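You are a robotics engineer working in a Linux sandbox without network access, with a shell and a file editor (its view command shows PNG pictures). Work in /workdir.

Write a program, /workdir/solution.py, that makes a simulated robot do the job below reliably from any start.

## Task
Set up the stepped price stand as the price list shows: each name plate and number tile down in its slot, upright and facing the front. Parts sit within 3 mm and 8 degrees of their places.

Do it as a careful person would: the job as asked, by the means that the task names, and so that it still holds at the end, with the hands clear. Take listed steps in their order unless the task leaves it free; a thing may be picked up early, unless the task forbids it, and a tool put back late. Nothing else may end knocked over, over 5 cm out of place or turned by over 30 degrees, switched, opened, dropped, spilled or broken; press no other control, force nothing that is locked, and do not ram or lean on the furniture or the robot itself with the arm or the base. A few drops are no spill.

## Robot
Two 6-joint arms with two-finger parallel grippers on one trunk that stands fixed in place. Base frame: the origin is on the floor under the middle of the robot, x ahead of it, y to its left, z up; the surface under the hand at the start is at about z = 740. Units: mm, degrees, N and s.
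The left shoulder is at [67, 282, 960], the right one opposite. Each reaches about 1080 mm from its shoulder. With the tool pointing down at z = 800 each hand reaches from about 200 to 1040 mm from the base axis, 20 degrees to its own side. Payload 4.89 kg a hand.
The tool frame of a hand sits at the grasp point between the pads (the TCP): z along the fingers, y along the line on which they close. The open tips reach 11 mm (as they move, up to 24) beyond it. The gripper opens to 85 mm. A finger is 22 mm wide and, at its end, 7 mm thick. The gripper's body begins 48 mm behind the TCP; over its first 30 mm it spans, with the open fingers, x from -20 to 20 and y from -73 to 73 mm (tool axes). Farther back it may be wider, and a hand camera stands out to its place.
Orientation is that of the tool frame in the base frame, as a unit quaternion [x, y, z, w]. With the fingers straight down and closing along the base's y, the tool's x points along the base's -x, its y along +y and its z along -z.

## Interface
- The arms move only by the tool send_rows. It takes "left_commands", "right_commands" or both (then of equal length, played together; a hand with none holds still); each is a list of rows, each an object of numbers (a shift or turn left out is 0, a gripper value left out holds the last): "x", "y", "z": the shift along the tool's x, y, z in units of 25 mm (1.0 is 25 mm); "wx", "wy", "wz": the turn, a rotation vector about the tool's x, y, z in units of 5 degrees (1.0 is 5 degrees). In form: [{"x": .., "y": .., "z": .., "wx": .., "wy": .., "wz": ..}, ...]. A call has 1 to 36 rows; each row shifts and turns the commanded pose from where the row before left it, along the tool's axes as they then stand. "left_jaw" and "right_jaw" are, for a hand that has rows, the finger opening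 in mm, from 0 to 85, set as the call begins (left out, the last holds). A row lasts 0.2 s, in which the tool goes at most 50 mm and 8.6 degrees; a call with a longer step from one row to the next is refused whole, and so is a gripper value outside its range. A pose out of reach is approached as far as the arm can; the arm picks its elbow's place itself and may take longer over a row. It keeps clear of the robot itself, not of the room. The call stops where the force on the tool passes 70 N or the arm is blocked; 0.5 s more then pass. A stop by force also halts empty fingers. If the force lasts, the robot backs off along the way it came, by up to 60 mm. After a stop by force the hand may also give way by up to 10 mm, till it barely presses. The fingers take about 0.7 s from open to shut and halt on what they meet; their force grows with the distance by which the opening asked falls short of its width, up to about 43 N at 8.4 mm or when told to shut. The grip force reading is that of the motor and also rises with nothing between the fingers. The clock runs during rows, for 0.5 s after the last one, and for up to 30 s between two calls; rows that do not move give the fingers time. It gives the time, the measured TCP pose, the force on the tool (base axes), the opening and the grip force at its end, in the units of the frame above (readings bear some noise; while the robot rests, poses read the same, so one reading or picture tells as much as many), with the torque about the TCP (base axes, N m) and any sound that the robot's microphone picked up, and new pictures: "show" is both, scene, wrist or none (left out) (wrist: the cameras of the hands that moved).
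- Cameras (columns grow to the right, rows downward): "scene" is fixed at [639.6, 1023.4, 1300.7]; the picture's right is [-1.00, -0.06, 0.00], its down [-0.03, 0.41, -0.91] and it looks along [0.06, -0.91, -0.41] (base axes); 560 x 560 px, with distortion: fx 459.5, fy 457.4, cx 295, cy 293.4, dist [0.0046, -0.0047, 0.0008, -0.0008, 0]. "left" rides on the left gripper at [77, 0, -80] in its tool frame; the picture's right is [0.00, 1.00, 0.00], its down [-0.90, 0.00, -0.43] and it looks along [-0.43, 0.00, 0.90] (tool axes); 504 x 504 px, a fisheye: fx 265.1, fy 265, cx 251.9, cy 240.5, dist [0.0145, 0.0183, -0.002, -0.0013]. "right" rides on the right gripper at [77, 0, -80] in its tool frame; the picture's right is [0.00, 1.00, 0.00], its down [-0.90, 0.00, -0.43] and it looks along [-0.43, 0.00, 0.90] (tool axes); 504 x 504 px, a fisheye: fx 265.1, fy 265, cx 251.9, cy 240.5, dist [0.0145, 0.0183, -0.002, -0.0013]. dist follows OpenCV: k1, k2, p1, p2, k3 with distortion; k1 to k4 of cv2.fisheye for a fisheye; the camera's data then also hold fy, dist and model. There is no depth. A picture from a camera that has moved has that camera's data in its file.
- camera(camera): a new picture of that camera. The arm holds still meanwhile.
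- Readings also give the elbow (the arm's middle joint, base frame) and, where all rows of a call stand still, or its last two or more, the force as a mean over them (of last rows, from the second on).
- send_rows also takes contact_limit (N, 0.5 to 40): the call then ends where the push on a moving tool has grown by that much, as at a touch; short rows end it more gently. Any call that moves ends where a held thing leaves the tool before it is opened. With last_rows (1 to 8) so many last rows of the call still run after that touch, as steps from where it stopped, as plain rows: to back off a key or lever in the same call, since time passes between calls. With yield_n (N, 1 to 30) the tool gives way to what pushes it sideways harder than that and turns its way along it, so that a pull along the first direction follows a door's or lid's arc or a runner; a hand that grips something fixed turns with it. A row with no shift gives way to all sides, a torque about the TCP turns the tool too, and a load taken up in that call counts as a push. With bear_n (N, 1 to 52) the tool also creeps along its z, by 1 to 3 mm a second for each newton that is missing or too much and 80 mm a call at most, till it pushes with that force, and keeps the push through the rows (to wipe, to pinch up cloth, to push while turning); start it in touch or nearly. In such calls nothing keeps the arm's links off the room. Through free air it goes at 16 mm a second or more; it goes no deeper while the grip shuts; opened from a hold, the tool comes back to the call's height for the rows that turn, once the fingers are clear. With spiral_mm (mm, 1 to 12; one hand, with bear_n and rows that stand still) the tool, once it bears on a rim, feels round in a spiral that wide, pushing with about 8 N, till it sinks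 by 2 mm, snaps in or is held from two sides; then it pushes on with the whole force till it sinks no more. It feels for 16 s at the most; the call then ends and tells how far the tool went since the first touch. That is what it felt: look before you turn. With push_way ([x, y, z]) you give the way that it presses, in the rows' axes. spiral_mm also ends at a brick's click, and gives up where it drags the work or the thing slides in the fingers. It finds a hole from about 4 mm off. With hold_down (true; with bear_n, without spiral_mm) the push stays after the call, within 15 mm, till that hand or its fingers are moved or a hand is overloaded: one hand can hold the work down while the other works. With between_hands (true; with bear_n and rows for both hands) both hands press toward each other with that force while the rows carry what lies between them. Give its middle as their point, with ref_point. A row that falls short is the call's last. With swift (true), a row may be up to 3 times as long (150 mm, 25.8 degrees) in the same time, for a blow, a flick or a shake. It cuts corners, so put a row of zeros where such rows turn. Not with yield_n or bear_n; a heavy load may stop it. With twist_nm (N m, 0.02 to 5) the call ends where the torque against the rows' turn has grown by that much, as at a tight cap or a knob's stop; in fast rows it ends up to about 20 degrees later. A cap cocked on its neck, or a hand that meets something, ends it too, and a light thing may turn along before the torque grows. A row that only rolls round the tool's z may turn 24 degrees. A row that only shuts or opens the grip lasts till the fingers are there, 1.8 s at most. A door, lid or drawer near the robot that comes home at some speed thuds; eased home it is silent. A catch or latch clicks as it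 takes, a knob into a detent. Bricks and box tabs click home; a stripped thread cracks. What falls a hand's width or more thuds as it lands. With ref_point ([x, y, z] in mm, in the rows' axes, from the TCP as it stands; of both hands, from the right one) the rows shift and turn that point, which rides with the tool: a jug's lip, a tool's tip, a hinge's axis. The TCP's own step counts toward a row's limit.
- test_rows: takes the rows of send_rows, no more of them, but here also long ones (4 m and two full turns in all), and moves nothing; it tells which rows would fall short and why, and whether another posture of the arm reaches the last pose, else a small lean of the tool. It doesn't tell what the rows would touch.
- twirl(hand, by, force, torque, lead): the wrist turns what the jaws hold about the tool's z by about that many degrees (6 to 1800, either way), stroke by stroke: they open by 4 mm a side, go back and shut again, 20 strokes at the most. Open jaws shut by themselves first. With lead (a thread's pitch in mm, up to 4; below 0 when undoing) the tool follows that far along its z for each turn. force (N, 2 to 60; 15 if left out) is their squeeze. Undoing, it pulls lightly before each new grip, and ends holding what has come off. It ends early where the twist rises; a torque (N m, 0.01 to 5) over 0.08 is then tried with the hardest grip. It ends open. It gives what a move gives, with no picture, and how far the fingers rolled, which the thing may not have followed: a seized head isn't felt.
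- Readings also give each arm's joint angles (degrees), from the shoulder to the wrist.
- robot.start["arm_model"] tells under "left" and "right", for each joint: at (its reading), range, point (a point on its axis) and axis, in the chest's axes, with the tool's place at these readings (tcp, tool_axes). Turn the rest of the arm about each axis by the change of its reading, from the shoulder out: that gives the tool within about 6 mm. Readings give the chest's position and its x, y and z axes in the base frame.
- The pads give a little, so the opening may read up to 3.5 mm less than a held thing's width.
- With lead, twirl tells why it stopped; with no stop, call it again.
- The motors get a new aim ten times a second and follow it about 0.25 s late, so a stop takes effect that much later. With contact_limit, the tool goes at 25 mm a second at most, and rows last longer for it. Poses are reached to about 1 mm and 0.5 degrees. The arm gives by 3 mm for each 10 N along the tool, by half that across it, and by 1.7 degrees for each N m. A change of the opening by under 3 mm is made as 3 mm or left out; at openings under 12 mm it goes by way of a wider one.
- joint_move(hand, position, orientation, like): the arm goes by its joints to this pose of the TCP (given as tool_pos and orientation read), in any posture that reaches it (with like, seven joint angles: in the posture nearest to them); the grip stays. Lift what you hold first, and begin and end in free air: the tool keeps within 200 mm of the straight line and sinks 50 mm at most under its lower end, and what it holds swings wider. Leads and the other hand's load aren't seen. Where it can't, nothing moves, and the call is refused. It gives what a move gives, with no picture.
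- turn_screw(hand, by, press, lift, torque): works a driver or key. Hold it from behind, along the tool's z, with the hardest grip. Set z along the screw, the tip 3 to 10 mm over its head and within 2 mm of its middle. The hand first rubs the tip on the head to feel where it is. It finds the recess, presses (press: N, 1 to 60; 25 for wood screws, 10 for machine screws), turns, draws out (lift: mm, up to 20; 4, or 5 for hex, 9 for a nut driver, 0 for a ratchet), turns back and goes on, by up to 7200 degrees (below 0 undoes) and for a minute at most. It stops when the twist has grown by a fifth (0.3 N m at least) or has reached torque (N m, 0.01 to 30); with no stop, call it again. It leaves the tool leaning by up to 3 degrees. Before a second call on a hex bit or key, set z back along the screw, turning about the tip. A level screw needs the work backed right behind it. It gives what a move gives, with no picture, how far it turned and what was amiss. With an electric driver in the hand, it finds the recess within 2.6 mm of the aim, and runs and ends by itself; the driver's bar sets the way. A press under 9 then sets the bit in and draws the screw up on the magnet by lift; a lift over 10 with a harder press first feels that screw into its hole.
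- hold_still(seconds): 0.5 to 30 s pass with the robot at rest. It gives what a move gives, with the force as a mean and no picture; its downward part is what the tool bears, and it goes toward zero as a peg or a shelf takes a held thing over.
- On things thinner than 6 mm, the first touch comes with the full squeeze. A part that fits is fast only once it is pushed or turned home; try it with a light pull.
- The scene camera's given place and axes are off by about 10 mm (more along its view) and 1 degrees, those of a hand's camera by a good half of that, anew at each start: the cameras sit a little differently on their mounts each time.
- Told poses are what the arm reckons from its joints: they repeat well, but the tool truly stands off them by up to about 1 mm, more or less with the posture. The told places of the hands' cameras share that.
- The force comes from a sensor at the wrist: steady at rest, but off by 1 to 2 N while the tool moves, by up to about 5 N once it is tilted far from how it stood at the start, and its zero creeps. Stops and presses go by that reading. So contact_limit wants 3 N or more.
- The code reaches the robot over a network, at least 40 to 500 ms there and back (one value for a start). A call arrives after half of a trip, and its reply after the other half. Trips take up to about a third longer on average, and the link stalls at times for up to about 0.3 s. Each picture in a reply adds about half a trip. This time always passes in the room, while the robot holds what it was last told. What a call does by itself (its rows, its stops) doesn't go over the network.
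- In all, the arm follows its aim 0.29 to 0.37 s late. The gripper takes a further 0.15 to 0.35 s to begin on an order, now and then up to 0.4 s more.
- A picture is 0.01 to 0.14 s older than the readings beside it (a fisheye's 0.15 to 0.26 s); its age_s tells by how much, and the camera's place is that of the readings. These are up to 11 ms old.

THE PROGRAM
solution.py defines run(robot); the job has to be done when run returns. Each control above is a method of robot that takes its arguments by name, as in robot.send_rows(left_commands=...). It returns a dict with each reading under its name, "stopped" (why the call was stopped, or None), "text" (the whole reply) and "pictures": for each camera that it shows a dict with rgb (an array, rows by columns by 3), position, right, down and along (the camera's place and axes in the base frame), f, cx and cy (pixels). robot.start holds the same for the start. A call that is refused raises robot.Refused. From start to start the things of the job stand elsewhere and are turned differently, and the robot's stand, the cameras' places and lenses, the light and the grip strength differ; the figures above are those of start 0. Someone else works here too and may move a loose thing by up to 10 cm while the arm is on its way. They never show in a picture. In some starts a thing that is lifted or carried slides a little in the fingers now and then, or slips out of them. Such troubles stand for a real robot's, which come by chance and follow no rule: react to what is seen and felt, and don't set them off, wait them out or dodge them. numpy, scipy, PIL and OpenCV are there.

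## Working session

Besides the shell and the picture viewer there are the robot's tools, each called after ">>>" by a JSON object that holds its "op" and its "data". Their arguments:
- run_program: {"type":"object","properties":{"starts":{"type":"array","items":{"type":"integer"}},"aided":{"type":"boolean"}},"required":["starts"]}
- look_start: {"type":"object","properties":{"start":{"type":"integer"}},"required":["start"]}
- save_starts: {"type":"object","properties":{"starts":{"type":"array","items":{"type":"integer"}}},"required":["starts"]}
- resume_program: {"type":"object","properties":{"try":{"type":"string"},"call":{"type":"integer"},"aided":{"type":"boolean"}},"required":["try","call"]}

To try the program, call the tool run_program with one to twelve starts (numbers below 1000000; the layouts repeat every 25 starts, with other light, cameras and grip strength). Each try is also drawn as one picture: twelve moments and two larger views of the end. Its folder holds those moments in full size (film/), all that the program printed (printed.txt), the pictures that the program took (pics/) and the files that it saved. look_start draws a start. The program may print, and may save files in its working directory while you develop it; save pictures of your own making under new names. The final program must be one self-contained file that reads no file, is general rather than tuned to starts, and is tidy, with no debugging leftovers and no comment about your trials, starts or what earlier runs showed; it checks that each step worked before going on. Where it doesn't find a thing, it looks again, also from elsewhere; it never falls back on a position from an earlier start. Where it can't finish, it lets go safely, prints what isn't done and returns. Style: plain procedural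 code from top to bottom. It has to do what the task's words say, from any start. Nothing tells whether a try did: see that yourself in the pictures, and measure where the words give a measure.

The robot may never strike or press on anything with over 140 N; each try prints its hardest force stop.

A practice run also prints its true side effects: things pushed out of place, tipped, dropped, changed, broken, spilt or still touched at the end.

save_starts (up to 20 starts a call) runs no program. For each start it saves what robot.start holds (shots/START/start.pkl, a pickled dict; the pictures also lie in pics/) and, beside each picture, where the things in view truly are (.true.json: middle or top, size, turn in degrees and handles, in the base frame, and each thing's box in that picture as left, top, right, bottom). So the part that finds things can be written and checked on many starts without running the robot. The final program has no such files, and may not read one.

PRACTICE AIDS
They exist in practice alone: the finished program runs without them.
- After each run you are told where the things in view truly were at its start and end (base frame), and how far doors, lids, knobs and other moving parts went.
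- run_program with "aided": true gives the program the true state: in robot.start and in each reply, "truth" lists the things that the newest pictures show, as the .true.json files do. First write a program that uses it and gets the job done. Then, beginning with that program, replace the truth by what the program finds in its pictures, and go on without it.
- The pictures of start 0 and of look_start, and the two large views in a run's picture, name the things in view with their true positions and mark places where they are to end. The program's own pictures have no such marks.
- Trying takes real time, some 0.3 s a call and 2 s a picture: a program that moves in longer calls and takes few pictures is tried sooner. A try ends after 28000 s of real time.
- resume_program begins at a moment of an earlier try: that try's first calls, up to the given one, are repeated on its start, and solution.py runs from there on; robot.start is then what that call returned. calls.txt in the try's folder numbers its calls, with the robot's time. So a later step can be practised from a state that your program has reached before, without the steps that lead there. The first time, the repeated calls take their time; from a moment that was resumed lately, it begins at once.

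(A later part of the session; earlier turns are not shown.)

```bash
cd /workdir && ls && wc -l src/*.py dev/*.py && ls -d runs/* tries/* 2>/dev/null | tail -20; cat tmp/sm.py
```

```text
__pycache__
build.sh
dev
pics
runs
shots
solution.py
src
start0
tmp
  370 src/a_model.py
  257 src/b_vision.py
  165 src/c_motion.py
  205 src/d_survey.py
   23 src/e_lost.py
  110 src/e_plan.py
  186 src/f_handle.py
   24 src/g_run.py
   51 dev/base.py
   17 dev/e1.py
   40 dev/e2.py
   52 dev/e3.py
   19 dev/e4.py
  113 dev/harness.py
   24 dev/more.py
 1656 total
runs/007_start56
runs/007_start67
runs/007_start71
runs/007_start74
runs/008_start21
runs/009_start24
runs/009_start3
runs/009_start4
runs/009_start9
runs/010_start0
runs/010_start18
runs/010_start9
runs/011_start18
runs/011_start9
runs/012_start23
runs/012_start26
runs/012_start3
runs/012_start51
runs/012_start7
runs/012_start9
import sys,re,glob
for d in sorted(sum([glob.glob('/workdir/runs/'+a) for a in sys.argv[1:]],[])):
    s=open(d+'/log.txt').read();a,_,b=s.partition('read_jobs =')
    like=re.findall(r'LIKE min (\S+) margin (\S+)',a)
    conf={k:min([float(x) for x in re.findall(r'\] '+k+r' 2.00  = (\S+)',b)],default=-1) for k in ('stand','tile rack','plate rack')};conf['far']=min([float(x) for x in re.findall(r'far  = ([\d.]+)',b)],default=-1)
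    pip=[float(x) for x in re.findall(r'part_in_place.* = \w+ ([\d.]+)',b)]
    ih=re.findall(r'INHAND view(\d+) (\S+) \[(.*?)\](?: TRUE-est \[(.*?)\] tilt (\S+))?',b);odd=[]
    for n,sc,tw,tr,ti in ih:
        tw=[float(x) for x in tw.split()];tr=[float(x) for x in tr.split()] or [0]
        if float(sc)<.6 or max(map(abs,tw))>2.2 or max(map(abs,tr))>1.8: odd.append(f'{n}:{sc} x{tw[0]} z{tw[2]} r{tw[4]} err{tr} {ti}')
    print(d.split('/')[-1],b[:16].split()[1:2],like,'conf',list(conf.values()),'part',min(pip,default=-1),'set',len(re.findall('set_part = True',b)),'/',len(re.findall('> set_part',b)),'spiral',b.count('SPIRAL'),'again',a.count('> find_again'),b.count('> find_again'),'lost',b.count('> find_part'),'EXC'*('Traceback' in s),re.findall(r't=(\d+)',s)[-1],' '.join(re.findall('FINAL.*',s)))
    if odd: print('    ','; '.join(odd))
```

```bash
cd /workdir && cat src/a_model.py src/b_vision.py
```

```text
"""Set up the stepped price stand as the price list shows.

The stand, the two racks, the list and the parts are modelled as boxes, whose
outlines are fitted to the pictures of the hand cameras. The print on each part
is matched with the cells of the list. Each part is then gripped, carried,
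measured in the fingers and pushed into its slot. A part that gets lost is
looked for, stood up in a rack slot if need be, and set again.

Units are mm, degrees and N. A pose is a 4 x 4 matrix; a box is a pose whose
axes are scaled by its half sizes. A node is a dict with a "parent" (a node or
None) and a pose "local" in that parent. Seen from its front, a thing has x to
the right, y to the back and z up.
"""
import heapq
import itertools

import cv2
import numpy as np
from numpy.linalg import inv, norm
from scipy.linalg import block_diag
from scipy.optimize import linear_sum_assignment
from scipy.spatial.transform import Rotation

TABLE = 740.0
UP = np.array([0.0, 0.0, 1.0])

# Half sizes of the parts, and the measures of what holds them.
TILE = (15.0, 3.0, 26.0)
PLATE = (56.0, 3.0, 26.0)
STAND_COLUMNS = ((-84.5, PLATE), (5.5, TILE), (41.5, TILE), (89.5, TILE), (125.5, TILE))
STAND_ROWS = 4
RACK_ROWS = (-90.0, 0.0, 90.0)
RACK_HALF = 135.0
RACK_TOP = 18.0

# Arm: upper arm, forearm, sideways offset and length of the wrist, wrist to TCP.
UPPER_ARM, FOREARM, WRIST_OFFSET, WRIST_LINK, HAND = 425.0, 392.0, 134.0, 100.0, 242.0
CAMERA_PLACE, CAMERA_TILT = (76.8, 0.0, -79.5), 25.53
OPEN = 85.0         # widest opening of the fingers
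SLACK = 10.0        # opening beyond a part's width before a grip
HOVER = 62.0        # way from the last look to the grip or the seat
SPARE_REACH = 8.0   # kept short of the arm's full stretch

# Colours, and for each two mixes of R, G and B, in one of which it outshines its surroundings.
BLACK, WHITE, YELLOW, WOOD, UNKNOWN = range(5)
CHANNELS = np.array([[(-0.33, -0.34, -0.33), (-0.7, 0.0, 0.0)], [(0.0, 0.3, 0.7), (-0.5, 0.0, 0.7)],
                     [(0.0, 0.7, -1.0), (0.0, 0.8, -0.6)], [(0.3, 0.7, -1.0), (0.4, 0.3, 0.0)]], np.float32)
ROUGH_TO_FINE = (10, 8, 6, 4, 3, 2, 1.5)   # how many pixels off an edge is sought in each round of a fit


# ---------------------------------------------------------------- geometry

def frame(position=(0, 0, 0), turn=(0, 0, 0)):
    """Pose(s) from position(s) and rotation vector(s)."""
    position, turn = np.broadcast_arrays(np.asarray(position, float), np.asarray(turn, float))
    pose = np.zeros(position.shape[:-1] + (4, 4))
    axes = Rotation.from_rotvec(np.radians(turn).reshape(-1, 3)).as_matrix()
    pose[..., :3, :3] = axes.reshape(position.shape + (3,))
    pose[..., :3, 3] = position
    pose[..., 3, 3] = 1.0
    return pose


def turned(axis, angle):
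    """Pose(s) turned about the x (0), y (1) or z (2) axis."""
    return frame(turn=np.multiply.outer(angle, np.eye(3)[axis]))


def twist(pose):
    """The shift and the rotation vector of a pose, as six numbers."""
    return np.r_[pose[:3, 3], Rotation.from_matrix(pose[:3, :3]).as_rotvec(degrees=True)]


def blend(start, end, share):
    """Pose(s) part of the way from start to end."""
    change = np.multiply.outer(share, twist(inv(start) @ end))
    return start @ frame(change[..., :3], change[..., 3:])


def raised(pose, height):
    return frame((0, 0, height)) @ pose


def yaw_of(pose):
    return np.degrees(np.arctan2(pose[1, 0], pose[0, 0]))


def on_table(pose):
    """The same place and heading, level and at the table's height."""
    return frame((pose[0, 3], pose[1, 3], TABLE), (0, 0, yaw_of(pose)))


def pointing_down(position, yaw, tilt=0.0):
    """Tool pose with the camera on the side of yaw and the fingers swung away from it by tilt."""
    return frame(position) @ turned(2, yaw) @ turned(1, tilt) @ turned(0, 180.0)


def apply(pose, points):
    return points @ np.swapaxes(pose[..., :3, :3], -1, -2) + pose[..., None, :3, 3]


def unit(vectors):
    return vectors / np.maximum(norm(vectors, axis=-1, keepdims=True), 1e-9)


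def dot(first, second):
    return np.sum(first * second, axis=-1)


def pose_of(node):
    return node["local"] if node["parent"] is None else pose_of(node["parent"]) @ node["local"]


def box(centre, half, turn=(0, 0, 0)):
    return frame(centre, turn) @ np.diag([*half, 1.0])


def grown(boxes, margin):
    """Boxes with the margin (one, or one for each) added on all sides."""
    result = boxes.copy()
    result[..., :3, :3] *= 1 + np.reshape(margin, (-1, 1, 1)) / norm(boxes[..., :3, :3], axis=-2, keepdims=True)
    return result


def clearance(groups, obstacles, enough):
    """Gap between each group of boxes and the obstacles (below 0: overlap), capped at enough."""
    gaps = np.full(len(groups), float(enough))
    spans = np.abs(groups[..., :3, :3]).sum(-1) + enough
    for other in obstacles:
        offset = groups[..., :3, 3] - other[:3, 3]
        near = np.nonzero(np.all(np.abs(offset) < spans + np.abs(other[:3, :3]).sum(-1), axis=-1))
        if len(near[0]):
            own = groups[near][:, :3, :3]
            first = unit(np.swapaxes(own, 1, 2))
            second = np.broadcast_to(unit(other[:3, :3].T), first.shape)
            crossed = unit(np.cross(first[:, :, None], second[:, None]).reshape(-1, 9, 3) + 1e-6)
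            axes = np.concatenate([first, second, crossed], axis=1)
            apart = np.abs(dot(axes, offset[near][:, None]))
            apart -= np.abs(axes @ own).sum(-1) + np.abs(axes @ other[:3, :3]).sum(-1)
            np.minimum.at(gaps, near[0], apart.max(1))
    return gaps


def ray_hits(eye, rays, boxes):
    """Distance at which each ray (columns) enters each box (rows), inf where it misses."""
    to_box = inv(boxes)
    origin = (to_box[:, :3, :3] @ eye + to_box[:, :3, 3])[..., None].astype(np.float32)
    slope = 1 / (to_box[:, :3, :3] @ rays.T + 1e-12).astype(np.float32)
    middle, half = -origin * slope, np.abs(slope)
    enter, leave = (middle - half).max(1), (middle + half).min(1)
    return np.where((enter < leave) & (enter > 25), enter, np.inf)


# ---------------------------------------------------------------- the things

def edge_samples(pose, half, sides, colour, flat=False, slot=-1):
    """Points along edges of a box, or of a flat mark on a surface.

    A row holds: point, direction, the normals of the two faces that meet
    there, colour, flat, number of the slot whose rim it is.
    """
    rows = []
    axes = pose[:3, :3].T
    for along, first, first_sign, second, second_sign in sides:
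        count = max(2, round(1.4 * half[along] ** 0.5))
        for share in (np.arange(count) + 0.5) / count * 2 - 1:
            point = (pose[:3, 3] + axes[along] * share * (half[along] - 0.8)
                     + axes[first] * first_sign * half[first] + axes[second] * second_sign * half[second])
            rows.append([*point, *axes[along], *axes[first] * first_sign, *axes[second] * second_sign,
                         colour, flat, slot])
    return np.array(rows)


def mark_edges(pose, half, colour, slot=-1):
    sides = [(along, 2, 1, 1 - along, sign) for along in (0, 1) for sign in (-1, 1)]
    return edge_samples(pose, (*half, 0.0), sides, colour, True, slot)


def make_body(name, solids, marks=()):
    """A node with boxes, given as (box, colour), and the edges by which it is recognised."""
    boxes = np.array([solid for solid, _ in solids])
    sides = [(along, (along + 1) % 3, one, (along + 2) % 3, two)
             for along in range(3) for one in (-1, 1) for two in (-1, 1)]
    edges = list(marks)
    for solid, colour in solids:
        if colour not in (WOOD, UNKNOWN):
            half = norm(solid[:3, :3], axis=0)
            samples = edge_samples(solid / [*half, 1], half, sides, colour)
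            touched = np.all(np.abs(apply(inv(boxes), samples[:, :3])) < 1.001, axis=-1).sum(0)
            edges.append(samples[touched == 1])
    return {"name": name, "parent": None, "local": None, "boxes": boxes, "slots": [],
            "colours": np.array([colour for _, colour in solids]), "edges": np.vstack(edges)}


def make_holder(name, solids, marks, mouths, depth, play):
    """A body with slots; mouths holds (middle of the opening, size of the part)."""
    rims = [mark_edges(frame(np.subtract(mouth, UP)), (size[0] + play, 3.6), BLACK, number)
            for number, (mouth, size) in enumerate(mouths)]
    holder = dict(make_body(name, solids, marks + rims), just_found=False)
    for mouth, size in mouths:
        holder["slots"].append({"parent": holder, "local": frame(mouth + UP * (size[2] - depth)),
                                "size": size, "depth": depth, "part": None})
    return holder


def make_stand():
    solids, mouths = [], []
    for row in range(STAND_ROWS):
        top, line = 28.0 + 32 * row, -77.2 + 45 * row
        solids.append((box((0, -67.5 + 45 * row, top / 2), (152, 22.5, top / 2)), BLACK))
        solids.append((box((65.5, line, top + 7), (4, 2, 7)), WHITE))
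        mouths += [((x, line, top), size) for x, size in STAND_COLUMNS]
    return make_holder("stand", solids, [], mouths, 16.0, 0.7)


def make_rack(kind, size, colour, columns, pitch):
    """A wooden rack with a part in each slot."""
    board = box((0, 0, RACK_TOP / 2), (RACK_HALF, RACK_HALF, RACK_TOP / 2))
    mouths = [((pitch * (column - (columns - 1) / 2), y, RACK_TOP), size)
              for y in RACK_ROWS for column in range(columns)]
    top = mark_edges(frame(RACK_TOP * UP), (RACK_HALF, RACK_HALF), WOOD)
    rack = make_holder(kind + " rack", [(board, WOOD)], [top], mouths, 12.0, 2.0)
    rack.update(drawn=False, home=None)
    for slot in rack["slots"]:
        part = make_body(kind, [(box((0, 0, 0), size), colour)])
        part.update(size=size, slot=None, ink=None)
        attach(part, rack, slot["local"], slot)
    return rack


def make_price_list():
    """A leaning board with one cell for each slot of the stand, in the same order."""
    sheet = frame((0, 0, 6.5), (60, 0, 0))
    cells = [(sheet @ frame((1.235 * x, 45 + 57 * row, 0)), (1.235 * size[0], 25.0))
             for row in range(STAND_ROWS) for x, size in STAND_COLUMNS]
    marks = [mark_edges(pose, half, YELLOW if half[0] > 30 else WHITE) for pose, half in cells]
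    marks.append(mark_edges(sheet @ frame((0, 130.5, 0)), (192, 117), BLACK))
    solids = [(sheet @ box((0, 152, -6), (208, 152, 6)), UNKNOWN), (box((0, 170, 75), (208, 80, 75)), UNKNOWN)]
    return dict(make_body("price list", solids, marks), cells=cells)


def attach(part, parent, local, slot=None):
    """Note where a part now is: in a slot, in a hand, loose (no parent) or lost (no pose)."""
    if part["slot"] is not None:
        part["slot"]["part"] = None
    part.update(parent=parent, local=local, slot=slot)
    if slot is not None:
        slot["part"] = part


def parts_in(holder):
    return [slot["part"] for slot in holder["slots"] if slot["part"] is not None]


def is_located(node):
    return node["local"] is not None and (node["parent"] is None or is_located(node["parent"]))


def known_boxes(world, without=None):
    """Boxes and colours of the table and of all that has been located."""
    bodies = [body for body in world["fixtures"] + world["parts"] if body is not without and is_located(body)]
    boxes = [box((0, 0, TABLE - 50), (3000, 3000, 50))[None]] + [pose_of(body) @ body["boxes"] for body in bodies]
    return np.concatenate(boxes), np.concatenate([[-1]] + [body["colours"] for body in bodies])


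def open_edges(body):
    """A body's edge samples without the rims of its filled slots."""
    filled = [number for number, slot in enumerate(body["slots"]) if slot["part"] is not None]
    return body["edges"][~np.isin(body["edges"][:, 14], filled)]


def moved_edges(pose, edges):
    vectors = edges[:, :12].reshape(-1, 4, 3) @ pose[:3, :3].T
    vectors[:, 0] += pose[:3, 3]
    return np.hstack([vectors.reshape(-1, 12), edges[:, 12:]])


def outward(edges):
    return unit(edges[:, 9:12] + edges[:, 6:9] * (1 - edges[:, 13:14]))


def on_outline(edges, eyes):
    """Which samples lie on the outline, or on a mark that faces the eye(s)."""
    first = eyes @ edges[:, 6:9].T - dot(edges[:, :3], edges[:, 6:9])
    second = eyes @ edges[:, 9:12].T - dot(edges[:, :3], edges[:, 9:12])
    third = eyes @ edges[:, 3:6].T - dot(edges[:, :3], edges[:, 3:6])
    return np.where(edges[:, 13] > 0, first > 0.55 * np.hypot(second, third), first * second < 0)


# ---------------------------------------------------------------- the robot's shape

def camera_mount():
    return frame(CAMERA_PLACE) @ turned(1, -CAMERA_TILT) @ turned(2, 90.0)


def make_arm(start, name, side):
    """An arm is also the node of its tool."""
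    base = np.add(start["chest position"], start["arm_model"][name]["point"][0])
    return {"name": name, "side": side, "base": base, "parent": None, "local": None, "aim": None, "jaw": OPEN,
            "mount": {"local": camera_mount()}, "calibrated": False, "part": None, "parked": False,
            "park": pointing_down(base + (300, side * 300, 240), 180 + side * 45)}


def tip_reach(jaw):
    """How far the finger tips stand beyond the TCP."""
    return np.sqrt(57.5 ** 2 - (jaw / 2 - 5.7) ** 2) - 33.1


def hand_boxes(jaw, safety=0.0):
    """The gripper and its camera in the tool frame; safety adds room, the more the farther from the tips."""
    def bar(start, end, width, thickness):
        span = np.subtract(end, start)
        return box((0, *np.add(start, end) / 2), (width, norm(span) / 2 + thickness, thickness),
                   (np.degrees(np.arctan2(span[1], span[0])), 0, 0))

    tip, pad = tip_reach(jaw), jaw / 2
    crank = np.radians(39 - 46 * jaw / 85)
    pieces = [(box((0, 0, -74), (20, 40, 27)), 4), (box((0, 0, -205), (39, 39, 107)), 6),
              (box((-45, 0, -100), (11, 16, 20)), 5), (box((57, 0, -112), (20, 7, 6), (0, -CAMERA_TILT, 0)), 5),
              (box((83, 0, -96), (13, 13, 13), (0, -CAMERA_TILT, 0)), 5)]
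    for side in (-1, 1):
        knuckle, pin = (side * (pad + 7.5), tip - 44.5), (side * (pad + 25.5), tip - 51)
        pieces += [(box((0, side * (pad + 3.6), tip - 18.7), (11, 3.6, 18.7)), 0.5),
                   (box((0, side * (pad + 9.5), tip - 23), (8, 3, 17)), 1),
                   (bar(knuckle, (side * 13.2, -77.5), 19.5, 6), 1.5), (bar(knuckle, pin, 14, 6), 1.5),
                   (bar(pin, (side * (30.6 + 31.7 * np.cos(crank)), -83.5 + 31.7 * np.sin(crank)), 16, 6), 2)]
    return grown(np.array([piece for piece, _ in pieces]), [safety * margin for _, margin in pieces])


def solve_arm(arm, tools):
    """For tool poses: the reach to spare, the wrist's angles and the boxes of the arm's links."""
    sideways, fingers = tools[:, :3, 0], tools[:, :3, 2]
    wrist = tools[:, :3, 3] - HAND * fingers - arm["base"]
    radius = np.maximum(norm(wrist[:, :2], axis=1), WRIST_OFFSET)
    heading = np.arctan2(wrist[:, 1], wrist[:, 0]) + arm["side"] * np.arcsin(WRIST_OFFSET / radius)
    ahead = np.column_stack([np.cos(heading), np.sin(heading), 0 * heading])
< truncated lines 337-348 >
...ise = np.arctan2(high, far) + bend
    fall = np.arctan2(high - UPPER_ARM * np.sin(rise), far - UPPER_ARM * np.cos(rise))
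    shoulder = frame(arm["base"]) @ turned(2, heading) @ turned(1, -np.degrees(rise))
    elbow = shoulder @ frame((UPPER_ARM, 0, 0)) @ turned(1, np.degrees(rise - fall))
    hub = frame(wrist + arm["base"]) @ turned(2, heading) @ turned(1, -pitch)
    links = np.stack([shoulder @ box((212, -135 * arm["side"], 0), (275, 70, 62)),
                      elbow @ box((185, 0, 0), (245, 52, 48)), hub @ box((-80, 0, 0), (85, 40, 40)),
                      hub @ box((-WRIST_LINK, 110 * arm["side"], 0), (42, 80, 42))], axis=1)
    return spare, np.column_stack([heading, pitch, lean, roll]), links


def wrist_pose(positions, angles):
    """Tool poses from positions and the wrist's angles as solve_arm gives them."""
    heading, pitch, lean, roll = angles.T
    return frame(positions) @ turned(2, heading) @ turned(1, -pitch) @ turned(0, lean) @ pointing_down(
        (0, 0, 0), 180 + roll)


def arm_boxes(arm, tool):
    return np.concatenate([tool @ hand_boxes(arm["jaw"], 1.0), solve_arm(arm, tool[None])[2][0]])



# ---------------------------------------------------------------- pictures

def make_view(world, arm, picture):
    """A picture with all that goes with it; as a node it is the tool's pose at that time."""
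    axes = Rotation.from_matrix(np.column_stack([picture["right"], picture["down"], picture["along"]]))
    camera = frame(picture["position"], axes.as_rotvec(degrees=True))
    tool = camera @ inv(camera_mount())
    return {"parent": None, "local": tool, "told": tool, "arm": arm, "lens": picture,
            "rgb": np.asarray(picture["rgb"], np.float32),
            "robot": np.concatenate([arm_boxes(each, each["local"]) for each in world["arms"]])}


def camera_of(view):
    return view["local"] @ view["arm"]["mount"]["local"]


def bent(lens, angle):
    """The fisheye's image radius, in focal lengths, of a ray at this angle to its axis."""
    square = angle * angle
    k1, k2, k3, k4 = (float(k) for k in lens["dist"][:4])
    return angle * (1 + square * (k1 + square * (k2 + square * (k3 + square * k4))))


def to_pixels(lens, points):
    """Pixels of points given in the camera's axes."""
    x, y, z = points[..., 0], points[..., 1], points[..., 2]
    radius = np.sqrt(x * x + y * y) + 1e-6
    scale = bent(lens, np.minimum(np.arctan2(radius, z), 1.5)) / radius
    return np.stack([lens["f"] * scale * x + lens["cx"], lens["fy"] * scale * y + lens["cy"]], axis=-1)


def project(view, points):
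    return to_pixels(view["lens"], apply(inv(camera_of(view)), points))


def in_picture(view, pixels, border):
    lens = view["lens"]
    inside = np.all((pixels > border) & (pixels < np.array(view["rgb"].shape[1::-1]) - 1 - border), axis=-1)
    return inside & (norm(pixels - (lens["cx"], lens["cy"]), axis=-1) < 1.1 * lens["f"] - border)


def sample(image, pixels):
    return cv2.remap(image, pixels.astype(np.float32), None, cv2.INTER_LINEAR, borderMode=cv2.BORDER_REPLICATE)


def unhidden(world, view, points, without=None):
    """Which points the view shows, with nothing known in front of them."""
    eye = camera_of(view)[:3, 3]
    boxes = np.concatenate([known_boxes(world, without)[0], grown(view["robot"], 2.0)])
    free = ray_hits(eye, unit(points - eye), boxes).min(0) > norm(points - eye, axis=1) - 2
    return free & in_picture(view, project(view, points), 2)


# ---------------------------------------------------------------- fine fit of outlines

def visible_edges(world, view, bodies):
    """The edge samples that the view should show clearly, and the number of each one's body."""
    eye = camera_of(view)[:3, 3]
    edges = [moved_edges(pose_of(body), open_edges(body)) for body in bodies]
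    owners = np.repeat(np.arange(len(bodies)), [len(each) for each in edges])
    edges = np.vstack(edges)
    keep = on_outline(edges, eye) & in_picture(view, project(view, edges[:, :3]), 8)
    keep &= np.abs(dot(unit(edges[:, :3] - eye), edges[:, 3:6])) < 0.985
    edges, owners = edges[keep], owners[keep]

    boxes, colours = known_boxes(world)
    boxes, colours = np.concatenate([boxes, view["robot"]]), np.r_[colours, [BLACK] * len(view["robot"])]
    beside = edges[:, :3] + outward(edges) * 0.008 * norm(edges[:, :3] - eye, axis=1, keepdims=True) - eye
    hits = ray_hits(eye, unit(beside), boxes)
    keep = hits.min(0) > norm(beside, axis=1) - 4
    keep &= (edges[:, 13] > 0) | (colours[hits.argmin(0)] != edges[:, 12])
    return edges[keep], owners[keep]


def measure_edges(view, edges, reach):
    """Look across each sample for its edge, up to reach pixels away.

    Gives the offsets in pixels (nan: no edge) and their gradients by the point's position.
    """
    points = edges[:, :3]
    pixels = project(view, points)
    slopes = np.stack([project(view, points + axis) - project(view, points - axis) for axis in np.eye(3) / 2], -1)
    along = unit(np.einsum("nij,nj->ni", slopes, edges[:, 3:6]))
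    across = along[:, ::-1] * (1, -1)
    across *= np.sign(np.einsum("ni,nij,nj->n", across, slopes, outward(edges)))[:, None]
    steps = np.arange(-reach - 1.25, reach + 1.3, 0.5)
    line = pixels[:, None] + steps[:, None] * across[:, None]
    rgb = sum(sample(view["rgb"], line + shift * along[:, None]) for shift in (-1.2, 0, 1.2)) / 3
    drop = np.einsum("nsc,nmc->nsm", rgb[:, :-3] - rgb[:, 3:], CHANNELS[edges[:, 12].astype(int)]).max(-1)
    before, middle, after, places = drop[:, :-2], drop[:, 1:-1], drop[:, 2:], steps[1:-4] + 0.75
    needed = 3.0 + 0.06 * rgb[:, 2:-3].mean(-1)
    peaks = (middle >= before) & (middle > after) & (middle > needed)
    merit = peaks * np.sqrt(np.abs(middle) / needed) / (1 + (places / reach) ** 2)
    best = np.arange(len(edges)), merit.argmax(1)
    shift = (after[best] - before[best]) / np.maximum(2 * middle[best] - before[best] - after[best], 1e-3) / 4
    return np.where(peaks[best], places[best[1]] + shift, np.nan), np.einsum("ni,nij->nj", across, slopes)


def spread(*deviations):
    """Covariance of a node's shift and turn, in its own axes."""
    return np.diag(np.square(deviations, dtype=float))


def standing(fixture, shift):
    """A fixture as an unknown: level on the table, about that far from where it is thought to be."""
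    return fixture, on_table(fixture["local"]), spread(shift, shift, 1, 0.2, 0.2, shift / 3)


def wobbling(view):
    """A view as an unknown: near to the tool's pose as the robot told it."""
    shift = 0.6 if view["arm"]["calibrated"] else 5.0
    return view, view["told"], spread(*[shift] * 3, *[shift / 6] * 3)


def fit(world, views, bodies, unknowns, reaches):
    """Adjust the unknowns till the bodies' edges lie on those in the views.

    An unknown is (node, expected pose, covariance); its node is a body, a body's parent, a view or a mount.
    """
    prior = block_diag(*[inv(covariance) for _, _, covariance in unknowns])
    total = np.concatenate([twist(inv(expected) @ node["local"]) for node, expected, _ in unknowns])
    for reach in reaches:
        rows, misses = [np.zeros((0, len(prior)))], [np.zeros(0)]
        for view in views:
            edges, owners = visible_edges(world, view, bodies)
            if not len(edges):
                continue
            miss, gradient = measure_edges(view, edges, reach)
            blocks = []
            for node, _, _ in unknowns:
                if node is view or node is view["arm"]["mount"]:
                    pose, effect = view["local"] if node is view else camera_of(view), -1.0
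                else:
                    carried = np.array([body is node or body["parent"] is node for body in bodies])
                    pose, effect = pose_of(node) if carried.any() else np.eye(4), carried[owners, None]
                moment = np.radians(np.cross(edges[:, :3] - pose[:3, 3], gradient))
                blocks += [effect * gradient @ pose[:3, :3], effect * moment @ pose[:3, :3]]
            rows.append(np.hstack(blocks)[~np.isnan(miss)])
            misses.append(miss[~np.isnan(miss)])
        rows, misses = np.vstack(rows), np.concatenate(misses)
        step = np.zeros(len(prior))
        for scale in reach * np.array([1, 0.5, 0.3, 0.25, 0.25]):
            weighted = rows.T / (1 + ((misses - rows @ step) / scale) ** 2) / (0.35 * reach) ** 2
            step = np.linalg.solve(weighted @ rows + prior, weighted @ misses - prior @ total)
        total += step
        for (node, expected, _), change in zip(unknowns, total.reshape(-1, 6)):
            node["local"] = expected @ frame(change[:3], change[3:])


def agreement(world, views, bodies, tolerance=1.5, least=6):
    """Share of the expected edges that the views show, for the edges' worst direction; None if too few show."""
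    found, directions = [np.zeros(0, bool)], [np.zeros(0, int)]
    for view in views:
        edges, _ = visible_edges(world, view, bodies)
        if len(edges):
            found.append(np.abs(measure_edges(view, edges, tolerance + 0.5)[0]) < tolerance)
            directions.append(np.abs(edges[:, 3:6] @ pose_of(bodies[0])[:3, :3]).argmax(1))
    found, directions = np.concatenate(found), np.concatenate(directions)
    if len(found) < least:
        return None
    return min((found[directions == axis].sum() + 6 * found.mean()) / ((directions == axis).sum() + 6)
               for axis in range(3))


# ---------------------------------------------------------------- coarse search

def search_maps(world, view, without=None):
    """For a view: how much each pixel looks like each colour, and how far away the known things are."""
    red, green, blue = cv2.split(cv2.GaussianBlur(view["rgb"], (0, 0), 0.8) + 12)
    warm = np.log(green / blue)
    looks = np.stack([-np.log(np.maximum(red, blue)) / 0.45, np.log(np.maximum(blue, 1.3 * (red - green))) / 0.3,
                      np.maximum(warm, 0.55) / 0.35, np.minimum(warm, 0.55) / 0.2])

    lens, camera = view["lens"], camera_of(view)
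    height, width = red.shape
    pixels = np.stack(np.meshgrid(np.arange(1, width, 3), np.arange(1, height, 3)), axis=-1)
    plane = (pixels - (lens["cx"], lens["cy"])) / (lens["f"], lens["fy"])
    angles = np.linspace(0, 1.5, 200)
    angle = np.interp(norm(plane, axis=-1, keepdims=True), bent(lens, angles), angles)
    rays = np.concatenate([unit(plane) * np.sin(angle), np.cos(angle)], axis=-1).reshape(-1, 3) @ camera[:3, :3].T
    boxes, colours = known_boxes(world, without)
    hits = ray_hits(camera[:3, 3], rays, boxes)
    usable = np.isinf(ray_hits(camera[:3, 3], rays, grown(view["robot"], 2 if view["arm"]["calibrated"] else 7)))
    depth = np.where(usable.all(0) & in_picture(view, pixels, 2).ravel(), hits.min(0), 0)
    depth, colour = (cv2.resize(each.reshape(pixels.shape[:2]).astype(np.float32), (width, height),
                                interpolation=cv2.INTER_NEAREST) for each in (depth, colours[hits.argmin(0)]))
    taken = np.stack([cv2.dilate(np.uint8(colour == each), np.ones((3, 3))) > 0 for each in range(len(looks))])
    return {"lens": lens, "camera": camera, "looks": looks, "depth": depth, "taken": taken}


def map_index(maps, points):
    """Row and column in the maps of points given in the camera's axes."""
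    pixels = np.rint(to_pixels(maps["lens"], points)).astype(np.int32)
    height, width = maps["depth"].shape
    return np.clip(pixels[..., 1], 0, height - 1), np.clip(pixels[..., 0], 0, width - 1)


def outline_scores(all_maps, edges, poses, gap):
    """For each pose, how well its outline parts the thing's colour from others, looking gap mm to either side."""
    scores = np.zeros(len(poses))
    probes = np.concatenate([edges[:, :3] - gap * outward(edges), edges[:, :3] + gap * outward(edges)])
    for maps, first in itertools.product(all_maps, range(0, len(poses), 2000)):
        seen = inv(maps["camera"]) @ poses[first:first + 2000]
        pose, edge = np.nonzero(on_outline(edges, inv(seen)[:, :3, 3]))
        points = apply(seen.astype(np.float32), probes.astype(np.float32))
        inner, colour = points[pose, edge], edges[edge, 12].astype(int)
        inside, outside = map_index(maps, inner), map_index(maps, points[pose, edge + len(edges)])
        shown = (maps["depth"][inside] > norm(inner, axis=1) - 2 * gap - 4) & (maps["depth"][outside] > 0)
        contrast = np.tanh(maps["looks"][(colour, *inside)] - maps["looks"][(colour, *outside)])
        merit = np.where(maps["taken"][(colour, *inside)], -0.1, contrast - 0.15)
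        scores[first:first + 2000] += np.bincount(pose, merit * shown, len(seen))
    return scores


def distinct(poses, scores, count, distance):
    """The best poses that differ from each other by that distance or by a good turn."""
    chosen = []
    scores = scores.copy()
    while len(chosen) < count and np.isfinite(scores.max()):
        best = poses[scores.argmax()]
        chosen.append(best)
        near = norm(poses[:, :3, 3] - best[:3, 3], axis=1) < distance
        scores[near & (np.sum(poses[:, :3, :3] * best[:3, :3], axis=(1, 2)) > 2.85)] = -np.inf
    return np.array(chosen)


def climb(world, all_maps, edges, poses, freedom, gaps):
    """Improve each pose by random steps of freedom times the gap; gives the poses, best first."""
    for gap in gaps:
        steps = world["random"].normal(size=(len(poses), 40, 6)) * freedom * gap
        steps *= np.linspace(0, 1.3, 40)[:, None]
        tried = poses[:, None] @ frame(steps[..., :3], steps[..., 3:])
        scores = outline_scores(all_maps, edges, tried.reshape(-1, 4, 4), gap).reshape(len(poses), -1)
        poses = tried[np.arange(len(poses)), scores.argmax(1)]
    return distinct(poses, scores.max(1), len(poses), 3 * gaps[-1])


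def guess_fixture(world, views, fixture, centre, radius, headings):
    """Likely poses of the stand, a rack or the list within radius of centre, best first."""
    fixture["local"] = None
    all_maps = [search_maps(world, view) for view in views]
    edges = np.vstack([fixture["edges"]] + [moved_edges(part["local"], part["edges"][::3])
                                            for part in parts_in(fixture)])
    edges = edges[edges[:, 14] < 0]
    bold = edges[edges[:, 12] == edges[0, 12]]
    offsets = np.arange(-radius, radius + 1, 30)
    places = np.array([(centre[0] + x, centre[1] + y, TABLE) for x in offsets for y in offsets])
    places = places[(places[:, 0] > 200) & (norm(places[:, :2] - centre[:2], axis=1) <= radius)]
    for other in world["fixtures"]:
        if is_located(other):
            places = places[norm(places - other["local"][:3, 3], axis=1) > 150]
    poses = (frame(places)[:, None] @ turned(2, headings)).reshape(-1, 4, 4)
    poses = distinct(poses, outline_scores(all_maps, bold[::3], poses, 20), 16, 70)
    poses = climb(world, all_maps, bold, poses, (0.7, 0.7, 0, 0, 0, 0.3), (16, 12, 10))
    return climb(world, all_maps, edges, poses, (0.7, 0.7, 0, 0, 0, 0.3), (8, 6, 5, 5))
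```

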